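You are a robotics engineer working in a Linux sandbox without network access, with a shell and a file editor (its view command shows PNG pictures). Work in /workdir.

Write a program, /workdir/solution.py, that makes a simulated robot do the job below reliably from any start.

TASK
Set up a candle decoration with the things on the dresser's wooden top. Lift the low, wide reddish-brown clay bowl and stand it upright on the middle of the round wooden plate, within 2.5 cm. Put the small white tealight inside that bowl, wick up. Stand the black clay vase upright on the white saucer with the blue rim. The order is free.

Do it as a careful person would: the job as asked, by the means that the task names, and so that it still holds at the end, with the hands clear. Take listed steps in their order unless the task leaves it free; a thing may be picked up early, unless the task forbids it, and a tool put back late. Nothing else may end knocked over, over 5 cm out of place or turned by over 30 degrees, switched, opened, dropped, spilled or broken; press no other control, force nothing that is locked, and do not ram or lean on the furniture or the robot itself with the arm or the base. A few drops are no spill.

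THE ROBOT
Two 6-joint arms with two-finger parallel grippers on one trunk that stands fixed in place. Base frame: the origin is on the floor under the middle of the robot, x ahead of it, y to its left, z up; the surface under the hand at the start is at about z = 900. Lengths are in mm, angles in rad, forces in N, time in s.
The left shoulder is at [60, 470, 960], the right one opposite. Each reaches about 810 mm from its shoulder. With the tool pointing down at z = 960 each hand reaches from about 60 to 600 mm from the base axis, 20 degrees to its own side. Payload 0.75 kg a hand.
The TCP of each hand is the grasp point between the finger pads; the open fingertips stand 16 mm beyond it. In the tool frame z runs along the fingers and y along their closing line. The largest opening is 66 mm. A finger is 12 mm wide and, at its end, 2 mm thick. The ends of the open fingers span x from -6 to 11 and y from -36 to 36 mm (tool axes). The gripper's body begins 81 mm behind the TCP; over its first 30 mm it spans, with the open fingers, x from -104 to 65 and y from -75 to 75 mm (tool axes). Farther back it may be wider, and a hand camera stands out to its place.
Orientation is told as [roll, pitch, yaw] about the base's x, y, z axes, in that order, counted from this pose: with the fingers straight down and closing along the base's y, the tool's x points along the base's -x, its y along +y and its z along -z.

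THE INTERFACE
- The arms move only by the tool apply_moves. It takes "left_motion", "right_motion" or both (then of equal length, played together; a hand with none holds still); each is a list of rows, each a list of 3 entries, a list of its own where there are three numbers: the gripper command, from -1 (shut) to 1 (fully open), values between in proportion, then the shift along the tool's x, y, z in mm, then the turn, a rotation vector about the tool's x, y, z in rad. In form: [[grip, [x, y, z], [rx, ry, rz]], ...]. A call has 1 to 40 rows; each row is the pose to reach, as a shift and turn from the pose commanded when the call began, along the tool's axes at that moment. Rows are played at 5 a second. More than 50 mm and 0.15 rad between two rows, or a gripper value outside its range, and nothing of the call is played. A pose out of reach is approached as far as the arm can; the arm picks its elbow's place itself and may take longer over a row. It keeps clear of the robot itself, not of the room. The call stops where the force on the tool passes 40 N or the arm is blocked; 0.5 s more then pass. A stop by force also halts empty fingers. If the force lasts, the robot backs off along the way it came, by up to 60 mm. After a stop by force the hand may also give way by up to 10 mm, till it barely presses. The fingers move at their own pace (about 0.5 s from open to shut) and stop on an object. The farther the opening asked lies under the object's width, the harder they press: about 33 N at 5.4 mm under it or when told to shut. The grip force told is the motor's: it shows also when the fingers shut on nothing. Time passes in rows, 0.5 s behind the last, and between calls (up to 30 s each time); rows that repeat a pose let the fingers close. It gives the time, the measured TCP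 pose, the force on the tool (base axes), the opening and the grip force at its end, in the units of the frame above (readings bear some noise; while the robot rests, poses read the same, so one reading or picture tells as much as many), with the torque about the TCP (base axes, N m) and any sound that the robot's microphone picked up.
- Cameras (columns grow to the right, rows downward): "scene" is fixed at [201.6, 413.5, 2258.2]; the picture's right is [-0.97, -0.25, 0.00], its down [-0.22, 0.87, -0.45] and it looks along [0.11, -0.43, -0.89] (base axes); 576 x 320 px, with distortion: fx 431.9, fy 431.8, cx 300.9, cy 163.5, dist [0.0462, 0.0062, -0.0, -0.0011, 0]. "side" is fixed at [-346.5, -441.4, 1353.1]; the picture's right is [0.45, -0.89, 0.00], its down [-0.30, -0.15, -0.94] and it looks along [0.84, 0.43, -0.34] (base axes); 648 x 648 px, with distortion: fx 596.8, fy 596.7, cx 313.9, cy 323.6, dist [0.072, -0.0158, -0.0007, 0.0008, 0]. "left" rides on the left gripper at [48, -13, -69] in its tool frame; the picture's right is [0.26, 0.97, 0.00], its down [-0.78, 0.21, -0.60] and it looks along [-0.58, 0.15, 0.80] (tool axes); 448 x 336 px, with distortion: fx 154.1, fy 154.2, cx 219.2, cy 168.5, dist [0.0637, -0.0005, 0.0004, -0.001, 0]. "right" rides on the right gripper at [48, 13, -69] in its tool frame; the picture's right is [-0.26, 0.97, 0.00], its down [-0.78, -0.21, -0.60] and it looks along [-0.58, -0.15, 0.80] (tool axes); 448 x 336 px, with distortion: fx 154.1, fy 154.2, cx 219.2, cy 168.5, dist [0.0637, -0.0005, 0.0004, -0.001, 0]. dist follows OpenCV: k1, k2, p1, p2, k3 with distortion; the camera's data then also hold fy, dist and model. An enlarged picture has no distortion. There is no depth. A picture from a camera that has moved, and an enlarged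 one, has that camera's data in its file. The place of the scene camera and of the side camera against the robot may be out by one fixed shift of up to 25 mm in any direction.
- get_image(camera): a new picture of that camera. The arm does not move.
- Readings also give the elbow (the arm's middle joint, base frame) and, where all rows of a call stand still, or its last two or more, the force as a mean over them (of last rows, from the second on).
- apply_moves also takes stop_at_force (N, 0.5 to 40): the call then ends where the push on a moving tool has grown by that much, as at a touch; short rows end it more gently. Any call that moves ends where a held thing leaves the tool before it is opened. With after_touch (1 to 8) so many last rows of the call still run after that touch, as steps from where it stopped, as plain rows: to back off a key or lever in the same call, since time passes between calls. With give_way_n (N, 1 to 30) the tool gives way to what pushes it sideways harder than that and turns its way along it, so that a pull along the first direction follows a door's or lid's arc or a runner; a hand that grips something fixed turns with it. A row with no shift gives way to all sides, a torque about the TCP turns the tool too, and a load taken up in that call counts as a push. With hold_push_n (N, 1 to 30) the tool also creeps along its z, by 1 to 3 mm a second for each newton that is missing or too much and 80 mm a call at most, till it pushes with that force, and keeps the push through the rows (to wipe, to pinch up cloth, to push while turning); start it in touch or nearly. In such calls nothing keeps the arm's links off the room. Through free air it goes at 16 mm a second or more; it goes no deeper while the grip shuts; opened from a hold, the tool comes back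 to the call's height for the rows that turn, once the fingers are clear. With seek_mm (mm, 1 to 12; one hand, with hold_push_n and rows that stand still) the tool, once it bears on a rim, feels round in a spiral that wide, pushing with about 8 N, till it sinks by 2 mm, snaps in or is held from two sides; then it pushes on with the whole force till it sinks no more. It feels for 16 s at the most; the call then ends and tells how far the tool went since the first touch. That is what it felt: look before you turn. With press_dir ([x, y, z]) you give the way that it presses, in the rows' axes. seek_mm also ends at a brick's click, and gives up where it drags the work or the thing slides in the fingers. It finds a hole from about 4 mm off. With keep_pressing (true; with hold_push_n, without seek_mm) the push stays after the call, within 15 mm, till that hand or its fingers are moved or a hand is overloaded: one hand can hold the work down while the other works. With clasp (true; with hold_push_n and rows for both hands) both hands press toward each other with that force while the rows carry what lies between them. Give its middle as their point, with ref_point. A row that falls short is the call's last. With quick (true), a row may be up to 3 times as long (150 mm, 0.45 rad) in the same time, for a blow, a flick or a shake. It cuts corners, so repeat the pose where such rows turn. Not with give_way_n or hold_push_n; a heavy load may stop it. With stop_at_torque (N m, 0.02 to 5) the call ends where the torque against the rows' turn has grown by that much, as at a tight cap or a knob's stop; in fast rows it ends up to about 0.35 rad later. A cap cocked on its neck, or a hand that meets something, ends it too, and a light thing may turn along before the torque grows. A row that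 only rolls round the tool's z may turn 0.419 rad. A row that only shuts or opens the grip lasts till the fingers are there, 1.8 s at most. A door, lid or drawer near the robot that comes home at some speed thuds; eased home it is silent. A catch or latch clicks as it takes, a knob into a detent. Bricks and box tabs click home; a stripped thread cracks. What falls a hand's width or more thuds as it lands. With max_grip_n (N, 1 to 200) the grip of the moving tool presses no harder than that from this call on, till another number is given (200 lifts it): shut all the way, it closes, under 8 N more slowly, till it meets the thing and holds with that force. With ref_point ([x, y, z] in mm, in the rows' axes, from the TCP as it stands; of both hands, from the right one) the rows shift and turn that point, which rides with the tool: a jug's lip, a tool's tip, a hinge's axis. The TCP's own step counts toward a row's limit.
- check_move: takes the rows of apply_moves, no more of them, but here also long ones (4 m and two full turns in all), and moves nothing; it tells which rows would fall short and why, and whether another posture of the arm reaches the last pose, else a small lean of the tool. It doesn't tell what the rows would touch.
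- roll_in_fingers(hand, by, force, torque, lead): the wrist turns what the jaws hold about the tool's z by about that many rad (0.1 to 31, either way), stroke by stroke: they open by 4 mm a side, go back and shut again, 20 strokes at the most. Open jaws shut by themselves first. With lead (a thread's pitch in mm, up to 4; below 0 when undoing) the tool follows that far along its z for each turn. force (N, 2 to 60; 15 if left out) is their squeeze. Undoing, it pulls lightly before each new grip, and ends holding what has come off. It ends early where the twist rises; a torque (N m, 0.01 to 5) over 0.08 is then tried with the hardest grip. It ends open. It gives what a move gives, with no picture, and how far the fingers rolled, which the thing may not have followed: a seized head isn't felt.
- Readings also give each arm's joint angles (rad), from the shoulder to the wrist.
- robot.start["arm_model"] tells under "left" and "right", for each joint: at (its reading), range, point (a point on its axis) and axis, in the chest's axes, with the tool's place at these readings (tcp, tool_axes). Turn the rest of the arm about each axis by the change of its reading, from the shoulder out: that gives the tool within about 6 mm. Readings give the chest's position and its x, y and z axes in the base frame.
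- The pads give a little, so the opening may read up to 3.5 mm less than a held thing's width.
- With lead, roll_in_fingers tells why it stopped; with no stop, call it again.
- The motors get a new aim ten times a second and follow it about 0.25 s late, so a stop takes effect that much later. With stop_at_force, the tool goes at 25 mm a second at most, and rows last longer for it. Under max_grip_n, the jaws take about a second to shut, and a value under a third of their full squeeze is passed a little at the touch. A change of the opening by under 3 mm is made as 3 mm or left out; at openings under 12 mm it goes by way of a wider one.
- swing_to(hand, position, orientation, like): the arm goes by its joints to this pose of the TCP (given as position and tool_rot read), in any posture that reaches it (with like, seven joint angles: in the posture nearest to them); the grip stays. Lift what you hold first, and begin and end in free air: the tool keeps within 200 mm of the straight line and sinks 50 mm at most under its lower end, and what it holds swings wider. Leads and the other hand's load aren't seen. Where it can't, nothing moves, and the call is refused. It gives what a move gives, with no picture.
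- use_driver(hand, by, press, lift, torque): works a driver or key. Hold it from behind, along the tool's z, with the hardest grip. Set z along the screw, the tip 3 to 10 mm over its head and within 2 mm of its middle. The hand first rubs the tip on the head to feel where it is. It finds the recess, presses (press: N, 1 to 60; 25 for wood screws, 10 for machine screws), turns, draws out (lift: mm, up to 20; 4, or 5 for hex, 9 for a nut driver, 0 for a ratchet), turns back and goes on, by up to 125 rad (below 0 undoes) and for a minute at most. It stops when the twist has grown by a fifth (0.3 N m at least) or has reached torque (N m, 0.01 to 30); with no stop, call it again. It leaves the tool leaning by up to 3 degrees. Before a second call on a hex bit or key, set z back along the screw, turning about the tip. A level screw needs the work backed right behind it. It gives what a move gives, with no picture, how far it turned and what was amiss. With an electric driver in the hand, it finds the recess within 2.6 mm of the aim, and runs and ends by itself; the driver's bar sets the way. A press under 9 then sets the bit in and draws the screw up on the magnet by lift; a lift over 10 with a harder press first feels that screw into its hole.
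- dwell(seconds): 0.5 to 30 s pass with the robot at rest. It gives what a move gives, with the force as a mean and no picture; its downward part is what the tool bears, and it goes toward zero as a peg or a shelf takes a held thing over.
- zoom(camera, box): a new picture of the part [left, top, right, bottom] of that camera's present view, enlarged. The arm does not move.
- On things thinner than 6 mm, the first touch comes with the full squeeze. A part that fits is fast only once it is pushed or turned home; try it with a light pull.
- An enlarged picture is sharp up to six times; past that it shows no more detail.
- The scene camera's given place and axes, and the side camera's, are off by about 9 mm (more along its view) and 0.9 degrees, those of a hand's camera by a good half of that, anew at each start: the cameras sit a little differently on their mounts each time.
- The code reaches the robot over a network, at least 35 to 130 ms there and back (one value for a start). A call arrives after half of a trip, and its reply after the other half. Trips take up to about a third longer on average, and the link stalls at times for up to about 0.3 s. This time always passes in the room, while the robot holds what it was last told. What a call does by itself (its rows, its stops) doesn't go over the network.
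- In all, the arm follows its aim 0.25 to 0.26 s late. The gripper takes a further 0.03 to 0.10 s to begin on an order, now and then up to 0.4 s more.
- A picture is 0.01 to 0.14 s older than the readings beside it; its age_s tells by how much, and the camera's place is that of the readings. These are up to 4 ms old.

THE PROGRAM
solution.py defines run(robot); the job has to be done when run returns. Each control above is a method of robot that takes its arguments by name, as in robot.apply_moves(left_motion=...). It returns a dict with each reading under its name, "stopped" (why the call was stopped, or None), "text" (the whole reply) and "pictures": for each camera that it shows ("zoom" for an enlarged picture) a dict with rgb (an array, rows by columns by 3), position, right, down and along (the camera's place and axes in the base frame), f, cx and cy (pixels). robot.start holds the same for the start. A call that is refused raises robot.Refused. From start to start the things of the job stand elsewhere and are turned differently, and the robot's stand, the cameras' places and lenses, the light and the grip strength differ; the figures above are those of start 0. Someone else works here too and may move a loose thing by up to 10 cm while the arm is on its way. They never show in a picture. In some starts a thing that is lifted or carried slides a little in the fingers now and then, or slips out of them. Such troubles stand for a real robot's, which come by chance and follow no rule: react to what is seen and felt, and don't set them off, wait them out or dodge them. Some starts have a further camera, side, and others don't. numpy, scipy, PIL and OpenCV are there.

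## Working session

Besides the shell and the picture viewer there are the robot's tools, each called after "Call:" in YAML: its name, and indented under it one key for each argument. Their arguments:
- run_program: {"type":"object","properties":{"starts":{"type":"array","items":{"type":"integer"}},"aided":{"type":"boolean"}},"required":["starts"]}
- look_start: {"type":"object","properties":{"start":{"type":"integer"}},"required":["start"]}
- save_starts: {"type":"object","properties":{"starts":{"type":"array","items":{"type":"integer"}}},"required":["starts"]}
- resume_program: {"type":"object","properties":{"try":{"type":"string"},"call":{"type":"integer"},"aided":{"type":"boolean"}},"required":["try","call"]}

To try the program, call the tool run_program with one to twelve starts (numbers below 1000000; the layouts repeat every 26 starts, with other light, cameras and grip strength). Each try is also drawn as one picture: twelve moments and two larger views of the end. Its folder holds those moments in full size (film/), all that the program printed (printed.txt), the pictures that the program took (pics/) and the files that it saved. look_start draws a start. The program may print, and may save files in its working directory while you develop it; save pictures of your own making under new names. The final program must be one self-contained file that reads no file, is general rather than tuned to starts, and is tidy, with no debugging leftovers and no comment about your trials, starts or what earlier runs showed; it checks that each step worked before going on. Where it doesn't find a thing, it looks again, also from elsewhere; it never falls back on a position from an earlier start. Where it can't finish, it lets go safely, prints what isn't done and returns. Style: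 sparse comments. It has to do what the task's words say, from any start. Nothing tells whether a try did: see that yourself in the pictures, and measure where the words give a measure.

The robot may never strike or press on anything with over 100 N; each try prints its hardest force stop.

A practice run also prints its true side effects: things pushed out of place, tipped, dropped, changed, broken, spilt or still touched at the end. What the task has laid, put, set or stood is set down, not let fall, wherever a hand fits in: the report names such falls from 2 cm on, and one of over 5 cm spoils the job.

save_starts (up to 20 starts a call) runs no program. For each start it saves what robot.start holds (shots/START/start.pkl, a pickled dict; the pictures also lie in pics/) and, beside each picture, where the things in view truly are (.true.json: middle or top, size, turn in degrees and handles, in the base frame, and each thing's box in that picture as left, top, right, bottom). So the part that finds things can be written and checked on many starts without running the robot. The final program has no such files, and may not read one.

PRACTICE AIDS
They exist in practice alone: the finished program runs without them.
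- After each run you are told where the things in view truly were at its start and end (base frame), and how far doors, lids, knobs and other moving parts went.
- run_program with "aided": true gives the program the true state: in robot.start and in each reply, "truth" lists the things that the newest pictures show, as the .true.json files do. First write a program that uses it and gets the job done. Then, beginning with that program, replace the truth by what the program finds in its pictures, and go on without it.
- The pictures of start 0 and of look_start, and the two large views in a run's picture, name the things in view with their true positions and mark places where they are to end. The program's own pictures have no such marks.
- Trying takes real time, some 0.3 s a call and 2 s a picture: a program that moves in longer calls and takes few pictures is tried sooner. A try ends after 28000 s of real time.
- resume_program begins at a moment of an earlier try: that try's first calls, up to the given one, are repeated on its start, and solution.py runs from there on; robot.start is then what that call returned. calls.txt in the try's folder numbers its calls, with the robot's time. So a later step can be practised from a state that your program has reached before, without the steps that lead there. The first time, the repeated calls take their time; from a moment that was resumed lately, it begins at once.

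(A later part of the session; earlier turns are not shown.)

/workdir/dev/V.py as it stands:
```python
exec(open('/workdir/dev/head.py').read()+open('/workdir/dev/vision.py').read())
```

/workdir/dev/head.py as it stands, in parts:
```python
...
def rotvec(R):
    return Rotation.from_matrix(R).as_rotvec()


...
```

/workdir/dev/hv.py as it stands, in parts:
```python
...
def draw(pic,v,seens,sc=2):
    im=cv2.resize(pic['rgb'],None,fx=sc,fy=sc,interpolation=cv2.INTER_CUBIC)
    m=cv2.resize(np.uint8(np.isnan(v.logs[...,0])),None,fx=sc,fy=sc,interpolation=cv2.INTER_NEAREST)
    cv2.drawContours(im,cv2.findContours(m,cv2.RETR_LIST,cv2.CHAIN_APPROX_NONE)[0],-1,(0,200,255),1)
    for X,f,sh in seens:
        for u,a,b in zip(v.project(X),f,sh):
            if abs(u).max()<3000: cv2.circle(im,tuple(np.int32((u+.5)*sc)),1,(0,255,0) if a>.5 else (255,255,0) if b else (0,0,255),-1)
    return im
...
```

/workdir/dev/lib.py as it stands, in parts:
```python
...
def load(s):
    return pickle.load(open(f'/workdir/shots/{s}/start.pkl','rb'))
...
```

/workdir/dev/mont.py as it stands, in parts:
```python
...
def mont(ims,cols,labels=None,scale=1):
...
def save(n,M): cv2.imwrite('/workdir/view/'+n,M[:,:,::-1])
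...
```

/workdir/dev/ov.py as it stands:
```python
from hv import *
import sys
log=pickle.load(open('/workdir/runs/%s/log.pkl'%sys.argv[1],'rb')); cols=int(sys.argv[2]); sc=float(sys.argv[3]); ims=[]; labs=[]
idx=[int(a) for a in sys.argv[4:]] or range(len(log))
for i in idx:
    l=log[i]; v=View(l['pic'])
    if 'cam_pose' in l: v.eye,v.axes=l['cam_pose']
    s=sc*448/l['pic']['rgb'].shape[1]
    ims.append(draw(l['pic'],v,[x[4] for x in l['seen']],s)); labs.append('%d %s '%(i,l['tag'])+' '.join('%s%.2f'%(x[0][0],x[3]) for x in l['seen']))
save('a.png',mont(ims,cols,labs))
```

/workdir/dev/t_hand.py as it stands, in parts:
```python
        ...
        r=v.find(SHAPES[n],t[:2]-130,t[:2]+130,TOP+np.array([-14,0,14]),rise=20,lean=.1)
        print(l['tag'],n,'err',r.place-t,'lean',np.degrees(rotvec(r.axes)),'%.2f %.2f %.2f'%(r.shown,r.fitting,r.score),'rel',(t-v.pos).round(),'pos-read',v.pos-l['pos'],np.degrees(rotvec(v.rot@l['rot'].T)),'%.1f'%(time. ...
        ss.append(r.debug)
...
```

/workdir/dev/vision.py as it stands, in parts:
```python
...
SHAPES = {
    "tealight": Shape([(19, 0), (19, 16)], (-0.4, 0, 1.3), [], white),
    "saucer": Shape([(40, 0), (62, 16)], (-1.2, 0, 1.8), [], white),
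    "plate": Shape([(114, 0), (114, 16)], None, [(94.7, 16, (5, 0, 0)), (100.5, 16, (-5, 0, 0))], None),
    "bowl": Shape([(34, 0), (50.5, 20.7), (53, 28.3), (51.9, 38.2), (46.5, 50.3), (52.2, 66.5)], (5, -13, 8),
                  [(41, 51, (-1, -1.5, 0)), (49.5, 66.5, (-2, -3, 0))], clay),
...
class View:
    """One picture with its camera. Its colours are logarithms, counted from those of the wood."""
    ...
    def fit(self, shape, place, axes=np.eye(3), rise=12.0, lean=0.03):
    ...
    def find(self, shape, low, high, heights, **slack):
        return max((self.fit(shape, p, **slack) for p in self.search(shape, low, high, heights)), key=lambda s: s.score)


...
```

```bash
cd /workdir && cat dev/lib.py dev/mont.py; ls runs/008_start6 runs/008_start6/film | head -40; grep -v "^ *[0-9.]* *true" runs/008_start6/trace.txt | cut -c1-190 | head -120
```

```text
import pickle, json, glob, os, numpy as np, cv2
def starts():
    return sorted(int(os.path.basename(d)) for d in glob.glob('/workdir/shots/*') if os.path.exists(d+'/start.pkl'))
def load(s):
    return pickle.load(open(f'/workdir/shots/{s}/start.pkl','rb'))
def truth(s):
    out={}; allt=[]
    for f in glob.glob(f'/workdir/shots/{s}/pics/*.true.json'):
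        for t in json.load(open(f))['things']:
            if 'centre' not in t: continue
            k=(t['name'],tuple(t['centre']))
            if k not in [ (a['name'],tuple(a['centre'])) for a in allt]: allt.append(t)
            out.setdefault(t['name'],t)
    out['_all']=allt
    return out
from scipy.spatial.transform import Rotation as Rot
R0=np.diag([-1.,1,-1])
def toolR(rpy): return Rot.from_euler('xyz',rpy).as_matrix()@R0
def camR(p): return np.array([p['right'],p['down'],p['along']],float).T
def proj(p,X,R=None,t=None):
    R=camR(p) if R is None else R; t=np.array(p['position']) if t is None else t
    c=(np.asarray(X,float)-t)@R
    x,y=c[...,0]/c[...,2],c[...,1]/c[...,2]
    if 'dist' in p:
        k1,k2,p1,p2,k3=p['dist']; r2=x*x+y*y; g=1+k1*r2+k2*r2**2+k3*r2**3
        x,y=x*g+2*p1*x*y+p2*(r2+2*x*x),y*g+p1*(r2+2*y*y)+2*p2*x*y
    return np.stack([p['f']*x+p['cx'],p.get('fy',p['f'])*y+p['cy']],-1)
def loadpic(f):
    p=json.load(open(f[:-4]+'.json')); p['rgb']=cv2.imread(f)[:,:,::-1].copy(); return p
from lib import *
import sys
def mont(ims,cols,labels=None,scale=1):
    h=max(i.shape[0] for i in ims); w=max(i.shape[1] for i in ims)
    rows=(len(ims)+cols-1)//cols
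    M=np.zeros((rows*h,cols*w,3),np.uint8)
    for k,i in enumerate(ims):
        i=i.copy()
        if labels: cv2.putText(i,str(labels[k]),(4,16),0,0.55,(0,255,0),2)
        M[k//cols*h:k//cols*h+i.shape[0],k%cols*w:k%cols*w+i.shape[1]]=i
    if scale!=1: M=cv2.resize(M,None,fx=scale,fy=scale,interpolation=cv2.INTER_AREA if scale<1 else cv2.INTER_CUBIC)
    return M
def save(n,M): cv2.imwrite('/workdir/view/'+n,M[:,:,::-1])
if __name__=='__main__':
    S=starts()
    for j in range(2):
        ss=S[j*12:j*12+12]
        save(f'scene{j}.png',mont([load(s)['pictures']['scene']['rgb'] for s in ss],3,ss))
    ss=S[:12]
    save('side0.png',mont([load(s)['pictures']['side']['rgb'] for s in ss],4,ss,0.7))
    save('right0.png',mont([load(s)['pictures']['right']['rgb'] for s in ss],4,ss))
runs/008_start6:
calls.txt
film
film.png
log.pkl
pics
printed.txt
solution.py
trace.txt

runs/008_start6/film:
00_0s.png
01_23s.png
02_45s.png
03_64s.png
04_85s.png
05_106s.png
06_139s.png
07_173s.png
08_223s.png
09_268s.png
10_337s.png
11_380s.png
   0.0 ## survey
   1.6 go l [ 299.7  470.1 1115. ] tilt -1 roll 0 miss [-3.2 -1.4 -0.4] F [12.  0.  7.] gap 66.0 learnt [[0, -9, 0], [0, 0, 8]]
   3.3 go l [ 189.7  470.  1115. ] tilt 0 roll 0 miss [ 1.  -0.1  0.4] F [ 9. -2.  8.] gap 66.0 learnt [[0, -5, 0], [0, 0, 6]]
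   4.1 pic 0 get_image {'camera': 'left'}
   4.1 mount left [ 51.8 -14.3 -72.4] 0.98
   6.0 go r [ 216.1 -288.  1115. ] tilt -1 roll 49 miss [-1.1 -1.4 -1.3] F [6. 8. 6.] gap 66.0 learnt [[0, -3, 0], [0, 0, 6]]
   9.4 go r [ 189.7 -470.  1115. ] tilt 0 roll 0 miss [1.9 1.2 2.2] F [5. 3. 3.] gap 66.0 learnt [[7, 1, 0], [0, 0, -2]]
  10.3 pic 1 get_image {'camera': 'right'}
  10.3 mount right [ 46.6  11.6 -74.8] 0.85
  10.3 pic 2 zoom {'camera': 'scene', 'box': [33, 18, 576, 320]}
  10.3    seen plate [ 499.9 -182.6  895.6] lean [-0.1  0. ] shown 1.00 fit 1.00 score 1.00 err [-10.1 -25.6  -4.4]
  10.3    seen vase [ 448.8 -470.6  897.2] lean [-0.2  0.1] shown 1.00 fit 0.99 score 0.99 err [-14.2 -26.6  -2.8]
  10.3    seen bowl [435.7  53.9 897.8] lean [-0.2  0.1] shown 1.00 fit 0.55 score 0.55 err [ -8.3 -24.1  -2.2]
  10.3    seen saucer [ 353.2 -332.2  925.8] lean [-0. -0.] shown 1.00 fit 1.00 score 1.00 err [-16.8 -25.2  25.8]
  10.3    seen tealight [298.7  32.  898.7] lean [0. 0.] shown 1.00 fit 1.00 score 1.00 err [ -9.3 -22.   -1.3]
  10.3 ## put_in_bowl left
  10.3 ## take left tealight []
  15.7 go l [ 174.7  259.3 1115. ] tilt 0 roll 15 miss [-0.  -2.1 -1.2] F [-4.  9. -9.] gap 66.0 learnt [[-4, -5, -2], [0, 7, 6]]
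  19.0 go l [ 298.7   32.  1019. ] tilt 0 roll 15 miss [-2.3  1.5  4.4] F [-12.  23. -12.] gap 66.0 learnt [[-4, -5, 5], [-2, -4, 6]]
  19.0 pic 3 get_image {'camera': 'left'}
  19.0    seen tealight [308.5  52.  901. ] lean [-0.4 -0.3] shown 1.00 fit 1.00 score 1.00 err [ 0.5 -2.   1. ]
  20.4 fingers l 60 -> 60.4 0.1 miss [-2.1  0.8  2.1]
  22.8 go l [ 308.5   52.  1020. ] tilt 0 roll -30 miss [ 2.2 -1.   2.4] F [ 12. -22.   6.] gap 60.4 learnt [[-4, -4, 5], [0, -4, -3]]
  22.8 pic 4 get_image {'camera': 'left'}
  22.8    seen tealight [311.7  51.2 900.9] lean [ 0.6 -0.8] shown 1.00 fit 1.00 score 1.00 err [ 3.7 -2.8  0.9]
  24.6 go l [311.6  51.1 954.9] tilt 0 roll -30 miss [ 1.6 -1.1 -0.8] F [ 2. -4.  7.] gap 60.4 learnt [[-4, -4, 5], [1, 0, -9]]
  25.5 go l [311.6  51.1 954.9] tilt 0 roll -30 miss [ 0.6 -1.1  2.4] F [-10.  15.  -3.] gap 60.4 learnt [[-4, -4, 1], [1, -1, -9]]
  26.6 go l [311.6  51.1 954.9] tilt 0 roll -30 miss [ 0.1  0.1 -0.1] F [ 1. -1. -8.] gap 60.4 learnt [[-4, -4, 1], [1, -1, -9]]
  26.6 pic 5 get_image {'camera': 'left'}
  26.6    seen tealight [310.3  51.9 898.5] lean [ 1.5 -1. ] shown 1.00 fit 1.00 score 1.00 err [ 2.3 -2.1 -1.5]
  28.2 go l [310.1  51.6 907.5] tilt 0 roll -30 miss [ 1.1  1.3 -1.7] F [ 1. -3.  7.] gap 60.4 learnt [[-1, -4, 1], [1, 1, -8]]
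  29.1 go l [310.1  51.6 907.5] tilt 0 roll -30 miss [-0.2  0.4 -0. ] F [-4.  5.  3.] gap 60.4 learnt [[-1, -4, 1], [2, 0, -8]]
  29.1 pic 6 get_image {'camera': 'left'}
  29.1    seen tealight [309.   51.5 898.5] lean [ 1.8 -0.9] shown 1.00 fit 1.00 score 1.00 err [ 1.  -2.5 -1.5]
  31.3 fingers l 0 -> 35.9 32.9 miss [-1.4  0.9  0.4]
  32.9 go l [311.6  50.7 943.1] tilt 0 roll -30 miss [-0.9  1.7 -0.4] F [-1.  0. -9.] gap 35.9 learnt [[-1, -7, 7], [2, 0, -8]]
  32.9 pic 7 get_image {'camera': 'left'}
  32.9    seen tealight [310.4  50.  934. ] lean [ 3.5 -2.7] shown 0.69 fit 1.00 score 0.85 err [ 1.4 -2.  -3. ]
  34.7 go l [ 311.6   50.7 1005. ] tilt 0 roll -30 miss [-0.6  1.4  3.1] F [-12.  20.  -9.] gap 35.9 learnt [[-1, -7, 11], [2, -7, -8]]
  37.3 go l [ 435.7   53.9 1005. ] tilt 7 roll 0 miss [ 0.7 -0.  -2.9] F [ 8. -9. -2.] gap 35.8 learnt [[-1, -2, 11], [2, -7, -9]]
  37.3 pic 8 get_image {'camera': 'left'}
  37.3    seen tealight [433.2  55.  997.2] lean [-2.6 -9. ] shown 0.72 fit 0.98 score 0.82 err [ 0.2 -3.   2.2]
  37.3    seen bowl [445.   75.3 898. ] lean [-0.4 -0.9] shown 0.69 fit 0.79 score 0.61 err [ 1.  -2.7 -2. ]
  38.6 go l [ 435.7   53.9 1005. ] tilt 7 roll 0 miss [-0.1  0.8 -1. ] F [ 4. -6.  8.] gap 35.8 learnt [[-1, -2, 16], [2, -8, -9]]
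  39.7 go l [ 444.1   75.6 1003. ] tilt 4 roll 0 miss [-1.9 -0.4 -0.1] F [-16.  15.  -7.] gap 35.8 learnt [[-1, -2, 16], [0, -11, -3]]
  39.7 pic 9 get_image {'camera': 'left'}
  39.7    seen tealight [443.4  77.5 992.8] lean [-1.5 -5. ] shown 0.72 fit 0.97 score 0.81 err [ 0.4 -3.5  1.8]
  39.7    seen bowl [447.8  75.1 899.2] lean [ 0.2 -1.6] shown 0.63 fit 0.83 score 0.65 err [ 3.8 -2.9 -0.8]
  40.9 go l [446.2  74.9 982.2] tilt 2 roll 0 miss [ 0.9 -0.5 -2.4] F [-3.  4.  3.] gap 35.8 learnt [[-1, -2, 16], [0, -5, -8]]
  41.7 go l [446.2  74.9 982.2] tilt 2 roll 0 miss [ 0.6 -0.4  1.2] F [ 6. -6.  7.] gap 35.8 learnt [[-1, -2, 12], [0, -5, -8]]
  41.7 pic 10 get_image {'camera': 'left'}
  41.7    seen tealight [443.   77.  969.7] lean [ 1.1 -5.2] shown 0.73 fit 0.95 score 0.79 err [ 0.  -2.  -0.3]
  41.7    seen bowl [446.   76.6 898.1] lean [ 1.  -1.2] shown 0.68 fit 0.80 score 0.66 err [ 2.  -1.4 -1.9]
  43.5 go l [444.8  75.7 949.1] tilt 0 roll 0 miss [ 0.1  0.  -0.9] F [ 27. -28.   7.] gap 35.8 learnt [[-1, -1, 12], [0, -5, -8]]
  43.5 pic 11 get_image {'camera': 'left'}
  43.5    seen tealight [442.1  77.5 939.4] lean [ 0.5 -3. ] shown 0.72 fit 1.00 score 0.85 err [ 0.1 -2.5 -0.6]
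  43.5    seen bowl [445.6  76.  898.4] lean [ 0.7 -1.2] shown 0.65 fit 0.75 score 0.61 err [ 1.6 -2.  -1.6]
  45.2 go l [444.4  75.1 927.4] tilt 0 roll 0 miss [-0.3  0.2 -2.3] F [ 22. -22.   3.] gap 35.8 learnt [[-1, -1, 12], [0, -5, -8]]
  46.9 fingers l 41.8 -> 41.9 0.1 miss [-0.3 -0.2 -3.8]
  49.7 go l [444.4  75.1 985.4] tilt 2 roll 0 miss [-0.2  0.2  2.6] F [-1.  2. -9.] gap 41.9 learnt [[-1, -5, 12], [0, -5, -7]]
  51.0 fingers l 66.0 -> 66.0 0.0 miss [-0.5  1.   1.8]
  51.0 pic 12 get_image {'camera': 'left'}
  51.0    seen bowl [447.9  74.9 897.8] lean [ 0.5 -1.2] shown 0.87 fit 0.66 score 0.47 err [ 1.9 -2.1 -2.2]
  51.0    seen bowl [447.8  74.6 897.8] lean [ 0.3 -1. ] shown 0.87 fit 0.66 score 0.48 err [ 1.8 -2.4 -2.2]
  51.0    seen tealight [447.4  73.5 900.4] lean [-7.2 -5.9] shown 1.00 fit 0.84 score 0.03 err [ 4.4 -4.5 -4.6]
  51.0 ## stand right bowl
  51.0 ## take right bowl [array([ 499.9, -182.6,  900. ])]
  55.0 go l [ 227.2  298.1 1115. ] tilt 0 roll 0 miss [-1.9  3.4 -0.2] F [  8. -10.   8.] gap 66.0 learnt [[-1, -16, 12], [0, -5, 2]]
  57.8 go l [ 189.7  470.  1115. ] tilt 0 roll 0 miss [ 1.3 -0.  -0.8] F [ 8. -1.  7.] gap 66.0 learnt [[-1, -9, 12], [0, -5, 1]]
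  63.7 go r [ 199.  -274.5 1115. ] tilt 36 roll 90 miss [ 1.4  2.2 -0.1] F [-3.  0.  7.] gap 66.0 learnt [[7, 1, 0], [1, 10, -8]]
  67.3 go r [ 384.6  -14.  1041.9] tilt 36 roll 90 miss [ 0.5 -0.8  6.5] F [-11. -13.  -6.] gap 66.0 learnt [[7, 1, -2], [0, 2, -8]]
  67.3 pic 13 get_image {'camera': 'right'}
  67.3 mount right [ 46.   11.4 -73.2] 1.0
  67.3    seen bowl [457.9  64.6 879.4] lean [-9.  -4.7] shown 1.00 fit 0.59 score 0.45 err [ 11.9 -12.4 -20.6]
  69.0 fingers r 36 -> 36.3 0.1 miss [ 0.7 -1.4  6.5]
  70.8 go r [411.6  16.4 971.3] tilt 36 roll 90 miss [ 3.5 -2.3  2.4] F [-10. -14.  -2.] gap 36.3 learnt [[2, 1, -3], [0, -1, -8]]
  71.7 go r [411.6  16.4 971.3] tilt 36 roll 90 miss [ 2.  -1.4 -8.4] F [ 4.  5. -4.] gap 36.3 learnt [[-2, 12, -3], [0, -1, -8]]
  72.5 go r [411.6  16.4 971.3] tilt 36 roll 90 miss [-0.  -0.5 -1. ] F [-1. -2.  4.] gap 36.3 learnt [[-2, 12, -3], [0, 0, -8]]
  72.5 pic 14 get_image {'camera': 'right'}
  72.5    seen bowl [447.5  62.4 884.3] lean [-7.2 -3.3] shown 0.78 fit 0.24 score 0.13 err [  1.5 -14.6 -15.7]
  72.5    seen bowl [432.9  80.5 878.7] lean [-5.7  2.7] shown 0.65 fit 0.44 score 0.24 err [-13.1   3.5 -21.3]
  72.5 SETBACK the bowl is not where it was
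  72.5 ## recover
  74.5 fingers r 61.3 -> 61.0 0.0 miss [-0.8 -0.3  1.3]
  76.5 go r [ 388.3  -16.5 1026.8] tilt 36 roll 90 miss [-0.7 -1.4 -2.5] F [12. 17.  1.] gap 61.0 learnt [[-2, 11, -3], [0, 0, -2]]
  76.5 ## survey
  80.1 go r [ 200.5 -275.7 1115. ] tilt 36 roll 90 miss [-2.4 -1.6  2.2] F [2. 9. 6.] gap 61.0 learnt [[1, -1, -3], [0, 0, 1]]
  85.1 go r [ 189.7 -470.  1115. ] tilt 0 roll 0 miss [-0.4 -0.4 -3. ] F [ -7.   3. -12.] gap 61.0 learnt [[-2, -1, 5], [0, 3, 1]]
  87.5 fingers r 66.0 -> 66.0 0.2 miss [ 0.3  1.1 -1.2]
  87.5 pic 15 zoom {'camera': 'scene', 'box': [33, 18, 576, 320]}
  87.5    seen bowl [438.5  54.3 893.8] lean [-0.2  0. ] shown 1.00 fit 0.50 score 0.38 err [ -7.5 -22.7  -6.2]
  87.5 ## stand right bowl
  87.5 ## take right bowl [array([ 499.9, -182.6,  900. ])]
  93.0 go r [ 200.3 -275.5 1115. ] tilt 36 roll 90 miss [0.6 1.4 1.5] F [ 1. -4.  9.] gap 66.0 learnt [[-2, -1, 5], [1, 7, -5]]
  96.4 go r [ 374.8  -33.9 1041.9] tilt 36 roll 90 miss [-0.1  1.   6.7] F [-10. -13.  -4.] gap 66.0 learnt [[-2, -1, -1], [2, 1, -5]]
  96.4 pic 16 get_image {'camera': 'right'}
  96.4    seen bowl [457.3  65.1 876.2] lean [-8.2 -4.6] shown 0.99 fit 0.61 score 0.45 err [ 11.3 -11.9 -23.8]
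  98.0 fingers r 36 -> 36.3 0.1 miss [-0.4  0.2  6. ]
 100.0 go r [411.1  16.1 967.8] tilt 36 roll 90 miss [0.8 0.3 3. ] F [-10. -15.  -1.] gap 36.3 learnt [[-2, -1, -3], [1, -1, -5]]
 100.9 go r [411.1  16.1 967.8] tilt 36 roll 90 miss [  0.6  -0.6 -10.2] F [ 2.  4. -6.] gap 36.3 learnt [[-2, 12, -2], [1, -1, -5]]
 101.7 go r [411.1  16.1 967.8] tilt 36 roll 90 miss [-0.1 -0.9 -1.3] F [ 0. -1.  4.] gap 36.3 learnt [[-2, 12, -2], [1, -1, -5]]
 101.7 pic 17 get_image {'camera': 'right'}
 101.7    seen bowl [445.9  60.5 884.9] lean [-8.1 -3.3] shown 0.75 fit 0.20 score 0.11 err [ -0.1 -16.5 -15.1]
 101.7    seen bowl [446.2  77.6 878. ] lean [-7.6 -5.1] shown 0.68 fit 0.54 score 0.27 err [  0.2   0.6 -22. ]
 101.7 SETBACK the bowl is not where it was
 101.7 ## recover
 103.7 fingers r 61.3 -> 61.3 0.0 miss [-1.2 -1.2 -1.2]
 105.9 go r [ 387.9  -16.5 1025.3] tilt 36 roll 90 miss [-1.2 -0.4  0.3] F [10. 13.  1.] gap 61.3 learnt [[-1, 9, -2], [1, -1, -2]]
 105.9 ## survey
 109.5 go r [ 200.4 -275.6 1115. ] tilt 36 roll 90 miss [-2.4 -1.5  2.7] F [2. 9. 7.] gap 61.3 learnt [[2, -3, -2], [1, -1, 0]]
 114.6 go r [ 189.7 -470.  1115. ] tilt 0 roll 0 miss [-0.3 -0.2 -3.7] F [ -6.   1. -12.] gap 61.3 learnt [[1, -3, 6], [1, 4, 0]]
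 116.7 fingers r 66.0 -> 66.0 0.1 miss [ 0.5  0.  -0.7]
 116.7 pic 18 zoom {'camera': 'scene', 'box': [33, 18, 576, 320]}
 116.7    seen bowl [438.   53.1 896.4] lean [-0.2  0.1] shown 1.00 fit 0.52 score 0.38 err [ -8.  -23.9  -3.6]
 116.7 ## stand right bowl
 116.7 ## take right bowl [array([ 499.9, -182.6,  900. ])]
 122.3 go r [ 200.3 -275.5 1115. ] tilt 36 roll 90 miss [1.  1.4 1.1] F [ 0. -1.  7.] gap 66.0 learnt [[1, -3, 6], [1, 9, -5]]
 125.7 go r [ 374.3  -35.  1041.9] tilt 36 roll 90 miss [0.9 0.6 8.7] F [ -9. -12.  -6.] gap 66.0 learnt [[1, -3, -1], [1, 2, -5]]
 125.7 pic 19 get_image {'camera': 'right'}
 125.7    seen bowl [456.8  65.3 876.4] lean [-8.2 -4.6] shown 0.98 fit 0.58 score 0.43 err [ 10.8 -11.7 -23.6]
```

View /workdir/start0/pics/000_side.png

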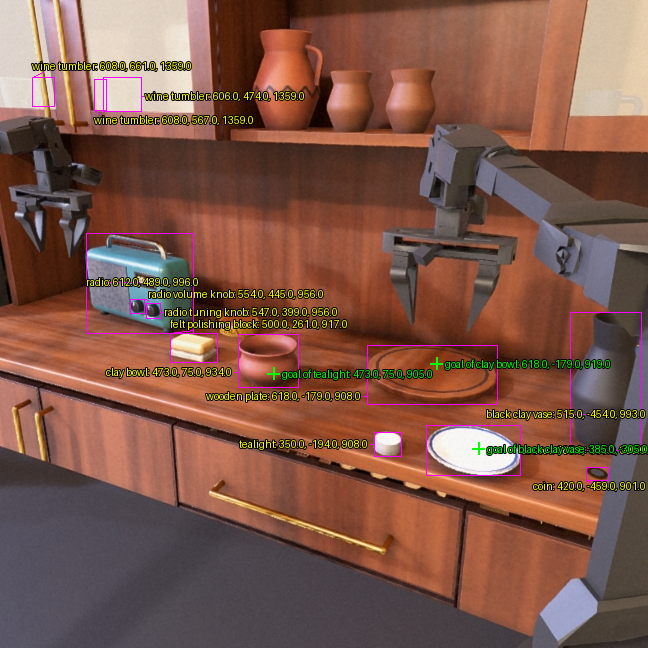

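```bash
cd /workdir/dev && python ov.py 008_start6 2 1.7 12 13 14 15
```

```text
(no output)
```

View /workdir/view/a.png

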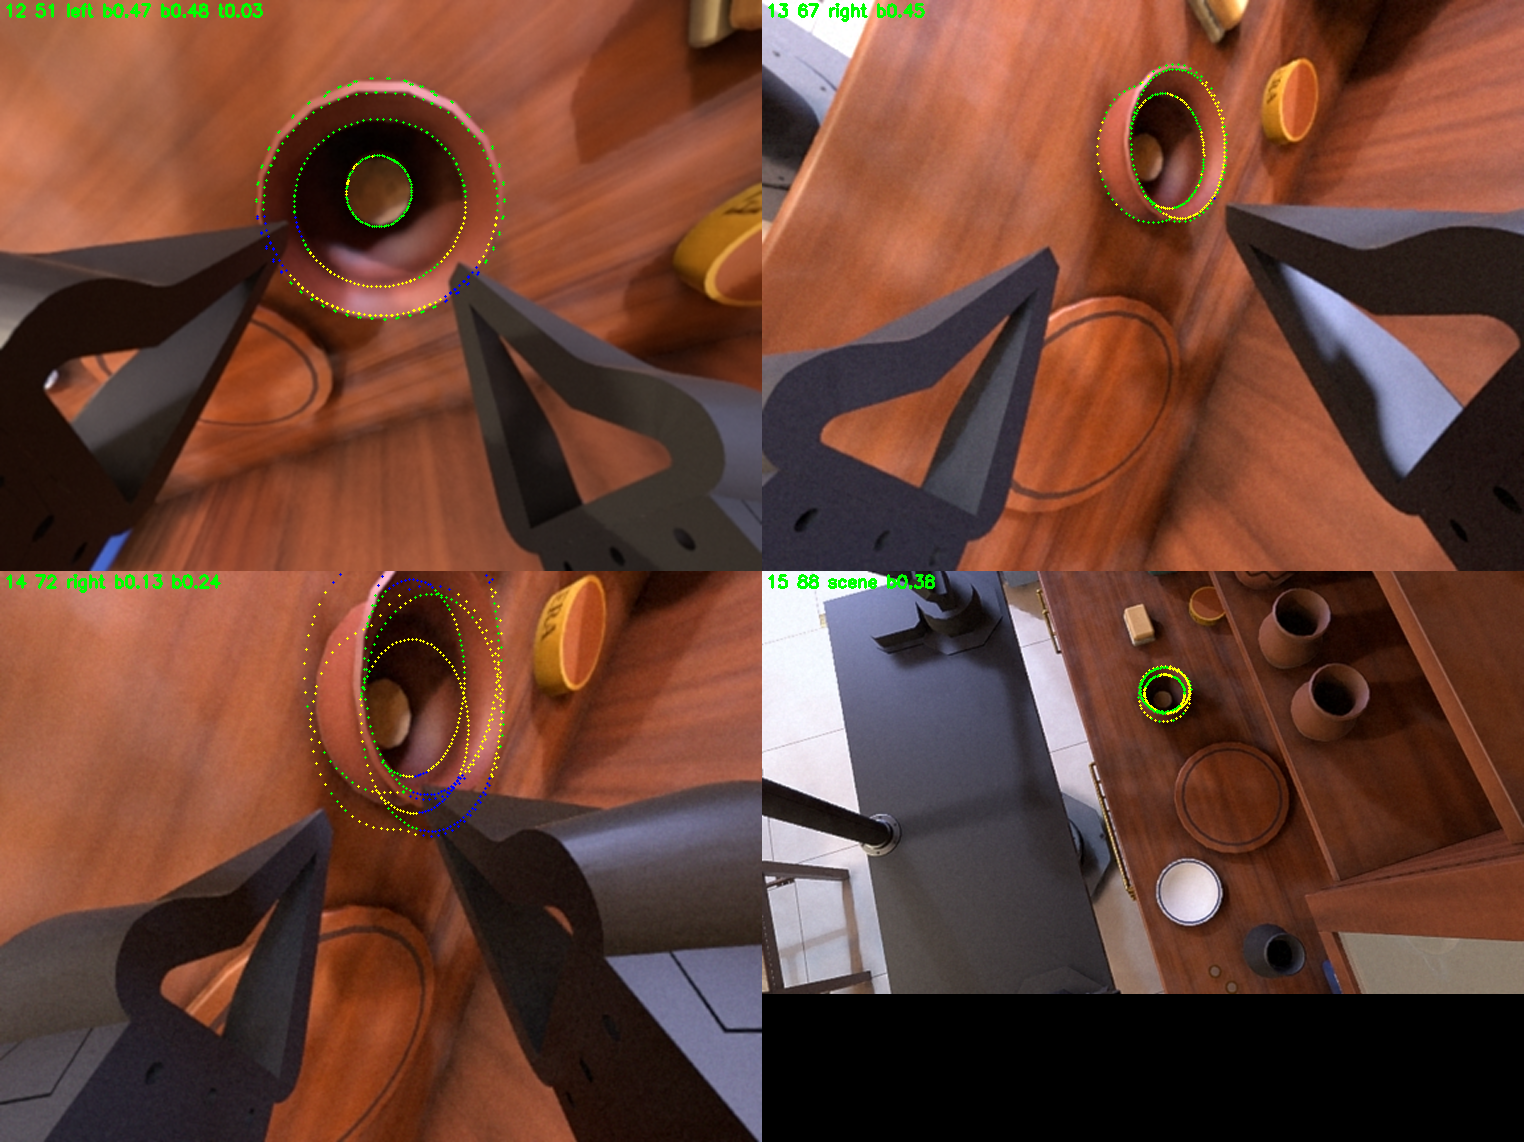

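```bash
cd /workdir/dev && cat > t1.py <<'EOF'
from hv import *
ims=[]
for run,idx in (('008_start6',(12,13,14)),('008_start4',(13,14,15))):
    log=pickle.load(open('/workdir/runs/%s/log.pkl'%run,'rb'))
    for i in idx:
        l=log[i]; v=View(l['pic'])
        c=v.logs@np.float32([5,-13,8]); lum=v.logs.mean(2)
        g=np.uint8(np.clip(c*60+80,0,255))
        ims+= [l['pic']['rgb'], np.dstack([g]*3)]
save('a.png',mont(ims,4))
EOF
python t1.py; grep -v "^ *[0-9.]* *true" ../runs/008_start4/trace.txt | cut -c1-170 | sed -n 60,125p
```

```text
  49.5 fingers l 0 -> 0.0 24.9 miss [-0.3  1.9  0.2]
  50.3 go l [409.5 203.9 930.8] tilt 0 roll 0 miss [-1.7  1.   0.6] F [ 1. -1. -8.] gap 0.0 learnt [[-3, -4, 1], [2, -2, -5]]
  51.7 fingers l 42.0 -> 41.6 0.1 miss [-2.3  1.8 -1.2]
  54.3 go l [409.5 203.9 984.8] tilt 0 roll 0 miss [-1.3  1.4 -0.3] F [-1.  2. -9.] gap 41.6 learnt [[-3, -7, 7], [2, -2, -5]]
  55.4 fingers l 66.0 -> 65.8 0.1 miss [-1.6  1.7 -0.5]
  55.4 pic 12 get_image {'camera': 'left'}
  55.4    seen bowl [412.1 207.7 897.8] lean [ 2.5 -1. ] shown 0.91 fit 0.69 score 0.51 err [ 3.1  3.7 -2.2]
  55.4    seen bowl [411.7 207.1 897.9] lean [ 1.8 -0.5] shown 0.90 fit 0.69 score 0.47 err [ 2.7  3.1 -2.1]
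  55.4    seen tealight [414.3 201.6 900.9] lean [-9.1 -7.1] shown 1.00 fit 0.96 score 0.05 err [ 6.3 -0.4 -4.1]
  55.4 ## stand left bowl
  55.4 ## take left bowl [array([592. ,  26.7, 900. ])]
  58.6 go l [ 251.   324.6 1115. ] tilt 0 roll 0 miss [-2.5  2.2 -1.1] F [10. -7.  7.] gap 65.8 learnt [[-3, -15, 7], [2, -2, 4]]
  63.0 go l [ 252.2  326.3 1115. ] tilt 36 roll -90 miss [ 1.6 -3.3  1. ] F [ 7. -1. 10.] gap 65.8 learnt [[-3, -4, 7], [-4, -2, -4]]
  64.8 go l [ 324.5  272.3 1041.9] tilt 36 roll -90 miss [ 0.1  0.8 -0.8] F [1. 1. 8.] gap 65.8 learnt [[-1, -4, 7], [-4, -2, -3]]
  64.8 pic 13 get_image {'camera': 'left'}
  64.8    seen bowl [413.1 208.9 898.1] lean [ 3.4 -0.7] shown 1.00 fit 0.60 score 0.49 err [ 4.1  4.9 -1.9]
  66.2 fingers l 36 -> 36.0 0.2 miss [ 0.6  1.4 -0.1]
  67.8 go l [355.8 247.8 988.5] tilt 36 roll -90 miss [-0.8  0.8  0.6] F [3. 1. 8.] gap 36.0 learnt [[-1, -4, 7], [-4, -7, 0]]
  67.8 pic 14 get_image {'camera': 'left'}
  67.8    seen bowl [410.8 204.7 897.1] lean [ 3.1 -1.2] shown 0.84 fit 0.63 score 0.47 err [ 1.8  0.7 -2.9]
  69.2 go l [374.6 228.4 950.6] tilt 36 roll -90 miss [ 0.7 -2.  -0.7] F [-7.  7.  1.] gap 36.0 learnt [[-3, -4, 2], [-4, -1, 0]]
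  70.0 go l [374.6 228.4 950.6] tilt 36 roll -90 miss [ 0.2 -0.4  1.3] F [-9.  8. -0.] gap 36.0 learnt [[-3, -4, 1], [-4, -2, 0]]
  70.0 pic 15 get_image {'camera': 'left'}
  70.0    seen bowl [410.1 202.6 897.5] lean [ 2.8 -1.8] shown 0.74 fit 0.63 score 0.42 err [ 1.1 -1.4 -2.5]
  72.7 fingers l 0 -> 4.0 32.9 miss [-0.1  0.6  0. ]
  74.5 go l [374.6 227.7 986.6] tilt 36 roll -90 miss [1.3 1.5 1.5] F [  1.  -1. -14.] gap 4.0 learnt [[1, -6, 1], [-4, -2, 0]]
  74.5 pic 16 get_image {'camera': 'left'}
  74.5    seen bowl [412.3 189.  918.2] lean [-4.  -3.7] shown 0.74 fit 0.46 score 0.28 err [12.3 -5.  -9.8]
  79.0 go l [554.3  65.3 986.6] tilt 36 roll -90 miss [-0.9 -0.5  8.3] F [-20.  17.  -9.] gap 4.0 learnt [[-1, -6, 1], [-4, -13, 0]]
  81.8 go r [ 235.4 -306.2 1115. ] tilt 34 roll 0 miss [-0.7  3.1  0.6] F [ 0. -1.  8.] gap 66.0 learnt [[7, 6, 0], [9, 5, -7]]
  84.3 go r [ 394.7 -157.5 1115. ] tilt 34 roll 0 miss [ 3.6 -3.6  1.1] F [-9. -8. -7.] gap 66.0 learnt [[7, 6, -1], [0, 5, -7]]
  84.3 pic 17 zoom {'camera': 'right', 'box': [132, 12, 338, 167]}
  84.3    seen bowl [586.   19.4 931.4] lean [-7. -6.] shown 1.00 fit 0.50 score 0.41 err [  4.  -12.6   8.4]
  84.3    seen plate [569.8  -3.  889.4] lean [1.1 2.5] shown 0.80 fit 1.00 score 0.90 err [ -0.2  -3.  -10.6]
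  86.0 go l [540.9  42.6 978.3] tilt 36 roll -90 miss [ 2.1 -0.7  1.7] F [-18.  18.  -7.] gap 4.0 learnt [[0, -6, -7], [-4, -10, 0]]
  86.8 go l [540.9  42.6 978.3] tilt 36 roll -90 miss [0.3 0.9 1. ] F [-18.  17.  -8.] gap 4.0 learnt [[0, -6, -6], [-4, -12, 0]]
  86.8 pic 18 zoom {'camera': 'right', 'box': [122, 0, 341, 165]}
  86.8    seen bowl [567.1  -5.  930.9] lean [-7.5 -5.9] shown 1.00 fit 0.51 score 0.40 err [  1.1 -13.    8.9]
  86.8    seen plate [569.1  -3.4 888.6] lean [1.1 2.5] shown 0.75 fit 1.00 score 0.88 err [ -0.9  -3.4 -11.4]
  88.0 go l [544.5  42.5 965.1] tilt 36 roll -90 miss [3.8 1.  1.7] F [ 5. -6.  8.] gap 4.0 learnt [[0, -6, -6], [0, -8, -8]]
  88.8 go l [544.5  42.5 965.1] tilt 36 roll -90 miss [-0.   1.5  0.6] F [-3.  2.  0.] gap 4.0 learnt [[0, -6, -2], [1, -12, -8]]
  88.8 pic 19 zoom {'camera': 'right', 'box': [124, 0, 339, 161]}
  88.8    seen bowl [578.2   1.2 912.6] lean [ -1.5 -10.7] shown 1.00 fit 0.42 score 0.35 err [ 8.2 -5.8  3.6]
  88.8    seen plate [568.6  -3.6 888.1] lean [1.  2.6] shown 0.74 fit 1.00 score 0.88 err [ -1.4  -3.6 -11.9]
  90.1 go l [536.   35.8 964.5] tilt 36 roll -90 miss [-0.6 -2.3 -6.3] F [ 21. -18.  -0.] gap 4.0 learnt [[-2, 4, -2], [1, -12, -12]]
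  90.8 go l [536.   35.8 964.5] tilt 36 roll -90 miss [ 0.4 -0.6 -1.7] F [-12.  12.  -4.] gap 4.0 learnt [[-2, 4, -4], [1, -8, -12]]
  90.8 pic 20 zoom {'camera': 'right', 'box': [125, 0, 339, 161]}
  90.8    seen bowl [569.6  -1.9 911.5] lean [ -1.6 -10.2] shown 1.00 fit 0.40 score 0.33 err [ 9.6 -3.9  1.5]
  90.8 SETBACK the bowl is not where it was
  90.8 ## recover
  92.8 fingers l 29.0 -> 29.2 0.0 miss [ 0.4  0.8 -2.1]
  94.9 go l [ 504.9   63.  1023. ] tilt 36 roll -90 miss [  0.    1.1 -10.6] F [ 16. -15.   2.] gap 29.2 learnt [[-2, 14, -4], [1, -8, -6]]
  94.9 ## survey
  98.9 go l [ 237.1  308.  1115. ] tilt 36 roll -90 miss [-2.9  1.3  0.9] F [ 5. -6.  6.] gap 29.2 learnt [[-2, 2, -4], [-1, -8, 0]]
 103.7 go l [ 190.  470. 1115.] tilt 0 roll 0 miss [ 0.1 -0.5 -3.3] F [-5. -2. -9.] gap 29.2 learnt [[-2, 2, 3], [-4, -2, 0]]
 105.7 fingers l 66.0 -> 66.0 0.1 miss [-0.1  0.1 -1.6]
 108.3 go r [ 235.4 -306.2 1115. ] tilt 34 roll 0 miss [ 1.3 -2.5 -0.4] F [4. 7. 7.] gap 66.0 learnt [[-2, 4, -1], [0, 5, -4]]
 111.0 go r [ 190. -470. 1115.] tilt 0 roll 0 miss [-2.1 -0.9 -3.4] F [-4.  2. -6.] gap 66.0 learnt [[-7, 4, 9], [0, 2, -4]]
 111.8 pic 21 zoom {'camera': 'scene', 'box': [149, 83, 576, 320]}
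 111.8    seen bowl [589.4  27.1 907.6] lean [-0.1  0. ] shown 1.00 fit 0.58 score 0.46 err [23.4 28.1 -8.4]
 111.8 ## stand left bowl
 111.8 ## take left bowl [array([568.6,  -3.6, 900. ])]
 116.8 go l [ 244.1  316.  1115. ] tilt 36 roll -90 miss [ 2.3 -0.9  1.6] F [ 4. -0.  8.] gap 66.0 learnt [[0, 10, 3], [-4, -2, -8]]
 120.6 go l [ 506.    96.9 1041.9] tilt 36 roll -90 miss [-1.   0.4  0.9] F [-15.  13.  -6.] gap 66.0 learnt [[0, 10, 6], [-4, -6, -8]]
 120.6 pic 22 get_image {'camera': 'left'}
 120.6    seen bowl [567.8   0.6 909.7] lean [ 3.5 -1.3] shown 0.76 fit 0.61 score 0.46 err [ 1.8  1.6 -6.3]
```

View /workdir/view/a.png

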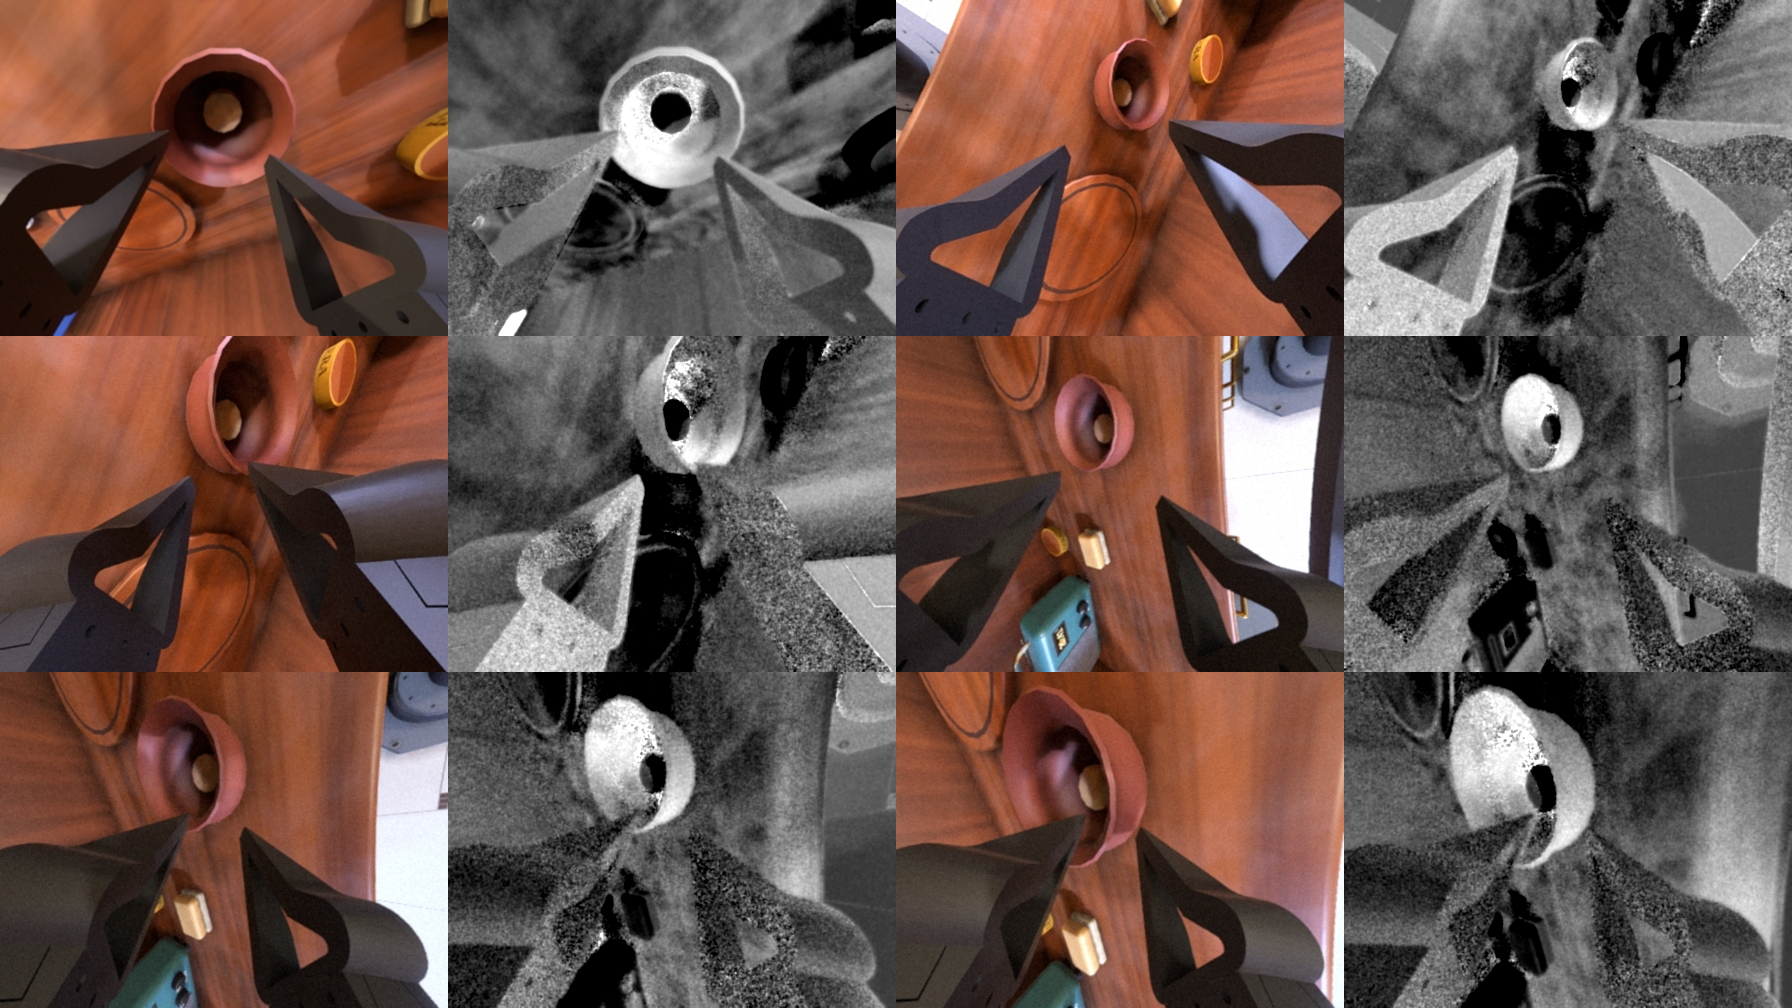

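```bash
cd /workdir/dev && cat > t1.py <<'EOF'
from hv import *
def mk(l,gap=None):
    v=View(l['pic']); v.eye,v.axes=l['cam_pose']; return v
log=pickle.load(open('/workdir/runs/008_start6/log.pkl','rb'))
ims=[]
for i in (3,13,14,16):
    l=log[i]; v=mk(l); T={n:np.r_[t[0][:2],t[2][0]] for n,t in l['truth'].items()}
    ds=[]
    for n in ('plate','bowl'):
        s=v.find(SHAPES[n],T[n][:2]-50,T[n][:2]+50,T[n][2]+np.array([-28,-14,0,14]),rise=30,lean=.15)
        for k in range(2): s=v.fit(SHAPES[n],s.place,s.axes,rise=30,lean=.15)
        print(i,n,s.place-T[n],np.degrees(rotvec(s.axes)),'%.2f %.2f'%(s.shown,s.fitting)); ds.append(s.debug)
    ims.append(draw(l['pic'],v,ds,2))
save('a.png',mont(ims,2))
EOF
python t1.py
```

```text
3 plate [12.3   6.17  0.4 ] [ 0.49 -0.49  0.  ] 1.00 0.59
3 bowl [  9.53  11.91 -29.11] [ 2.03  8.17 -0.06] 0.92 0.54
13 plate [23.06 -7.91 14.26] [-8.21 -5.11 -0.05] 1.00 0.80
13 bowl [ 12.18 -12.76 -20.65] [-9.56 -5.01  0.  ] 1.00 0.61
14 plate [14.58  4.46 14.82] [-7.37 -5.55  0.  ] 0.71 0.73
14 bowl [  2.17  -0.9  -22.64] [-9.01 -5.92 -0.  ] 0.89 0.50
16 plate [21.57 -7.54 12.52] [-7.82 -5.31  0.  ] 1.00 0.87
16 bowl [ 11.61 -12.16 -23.97] [-8.7  -4.92 -0.  ] 1.00 0.63
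```

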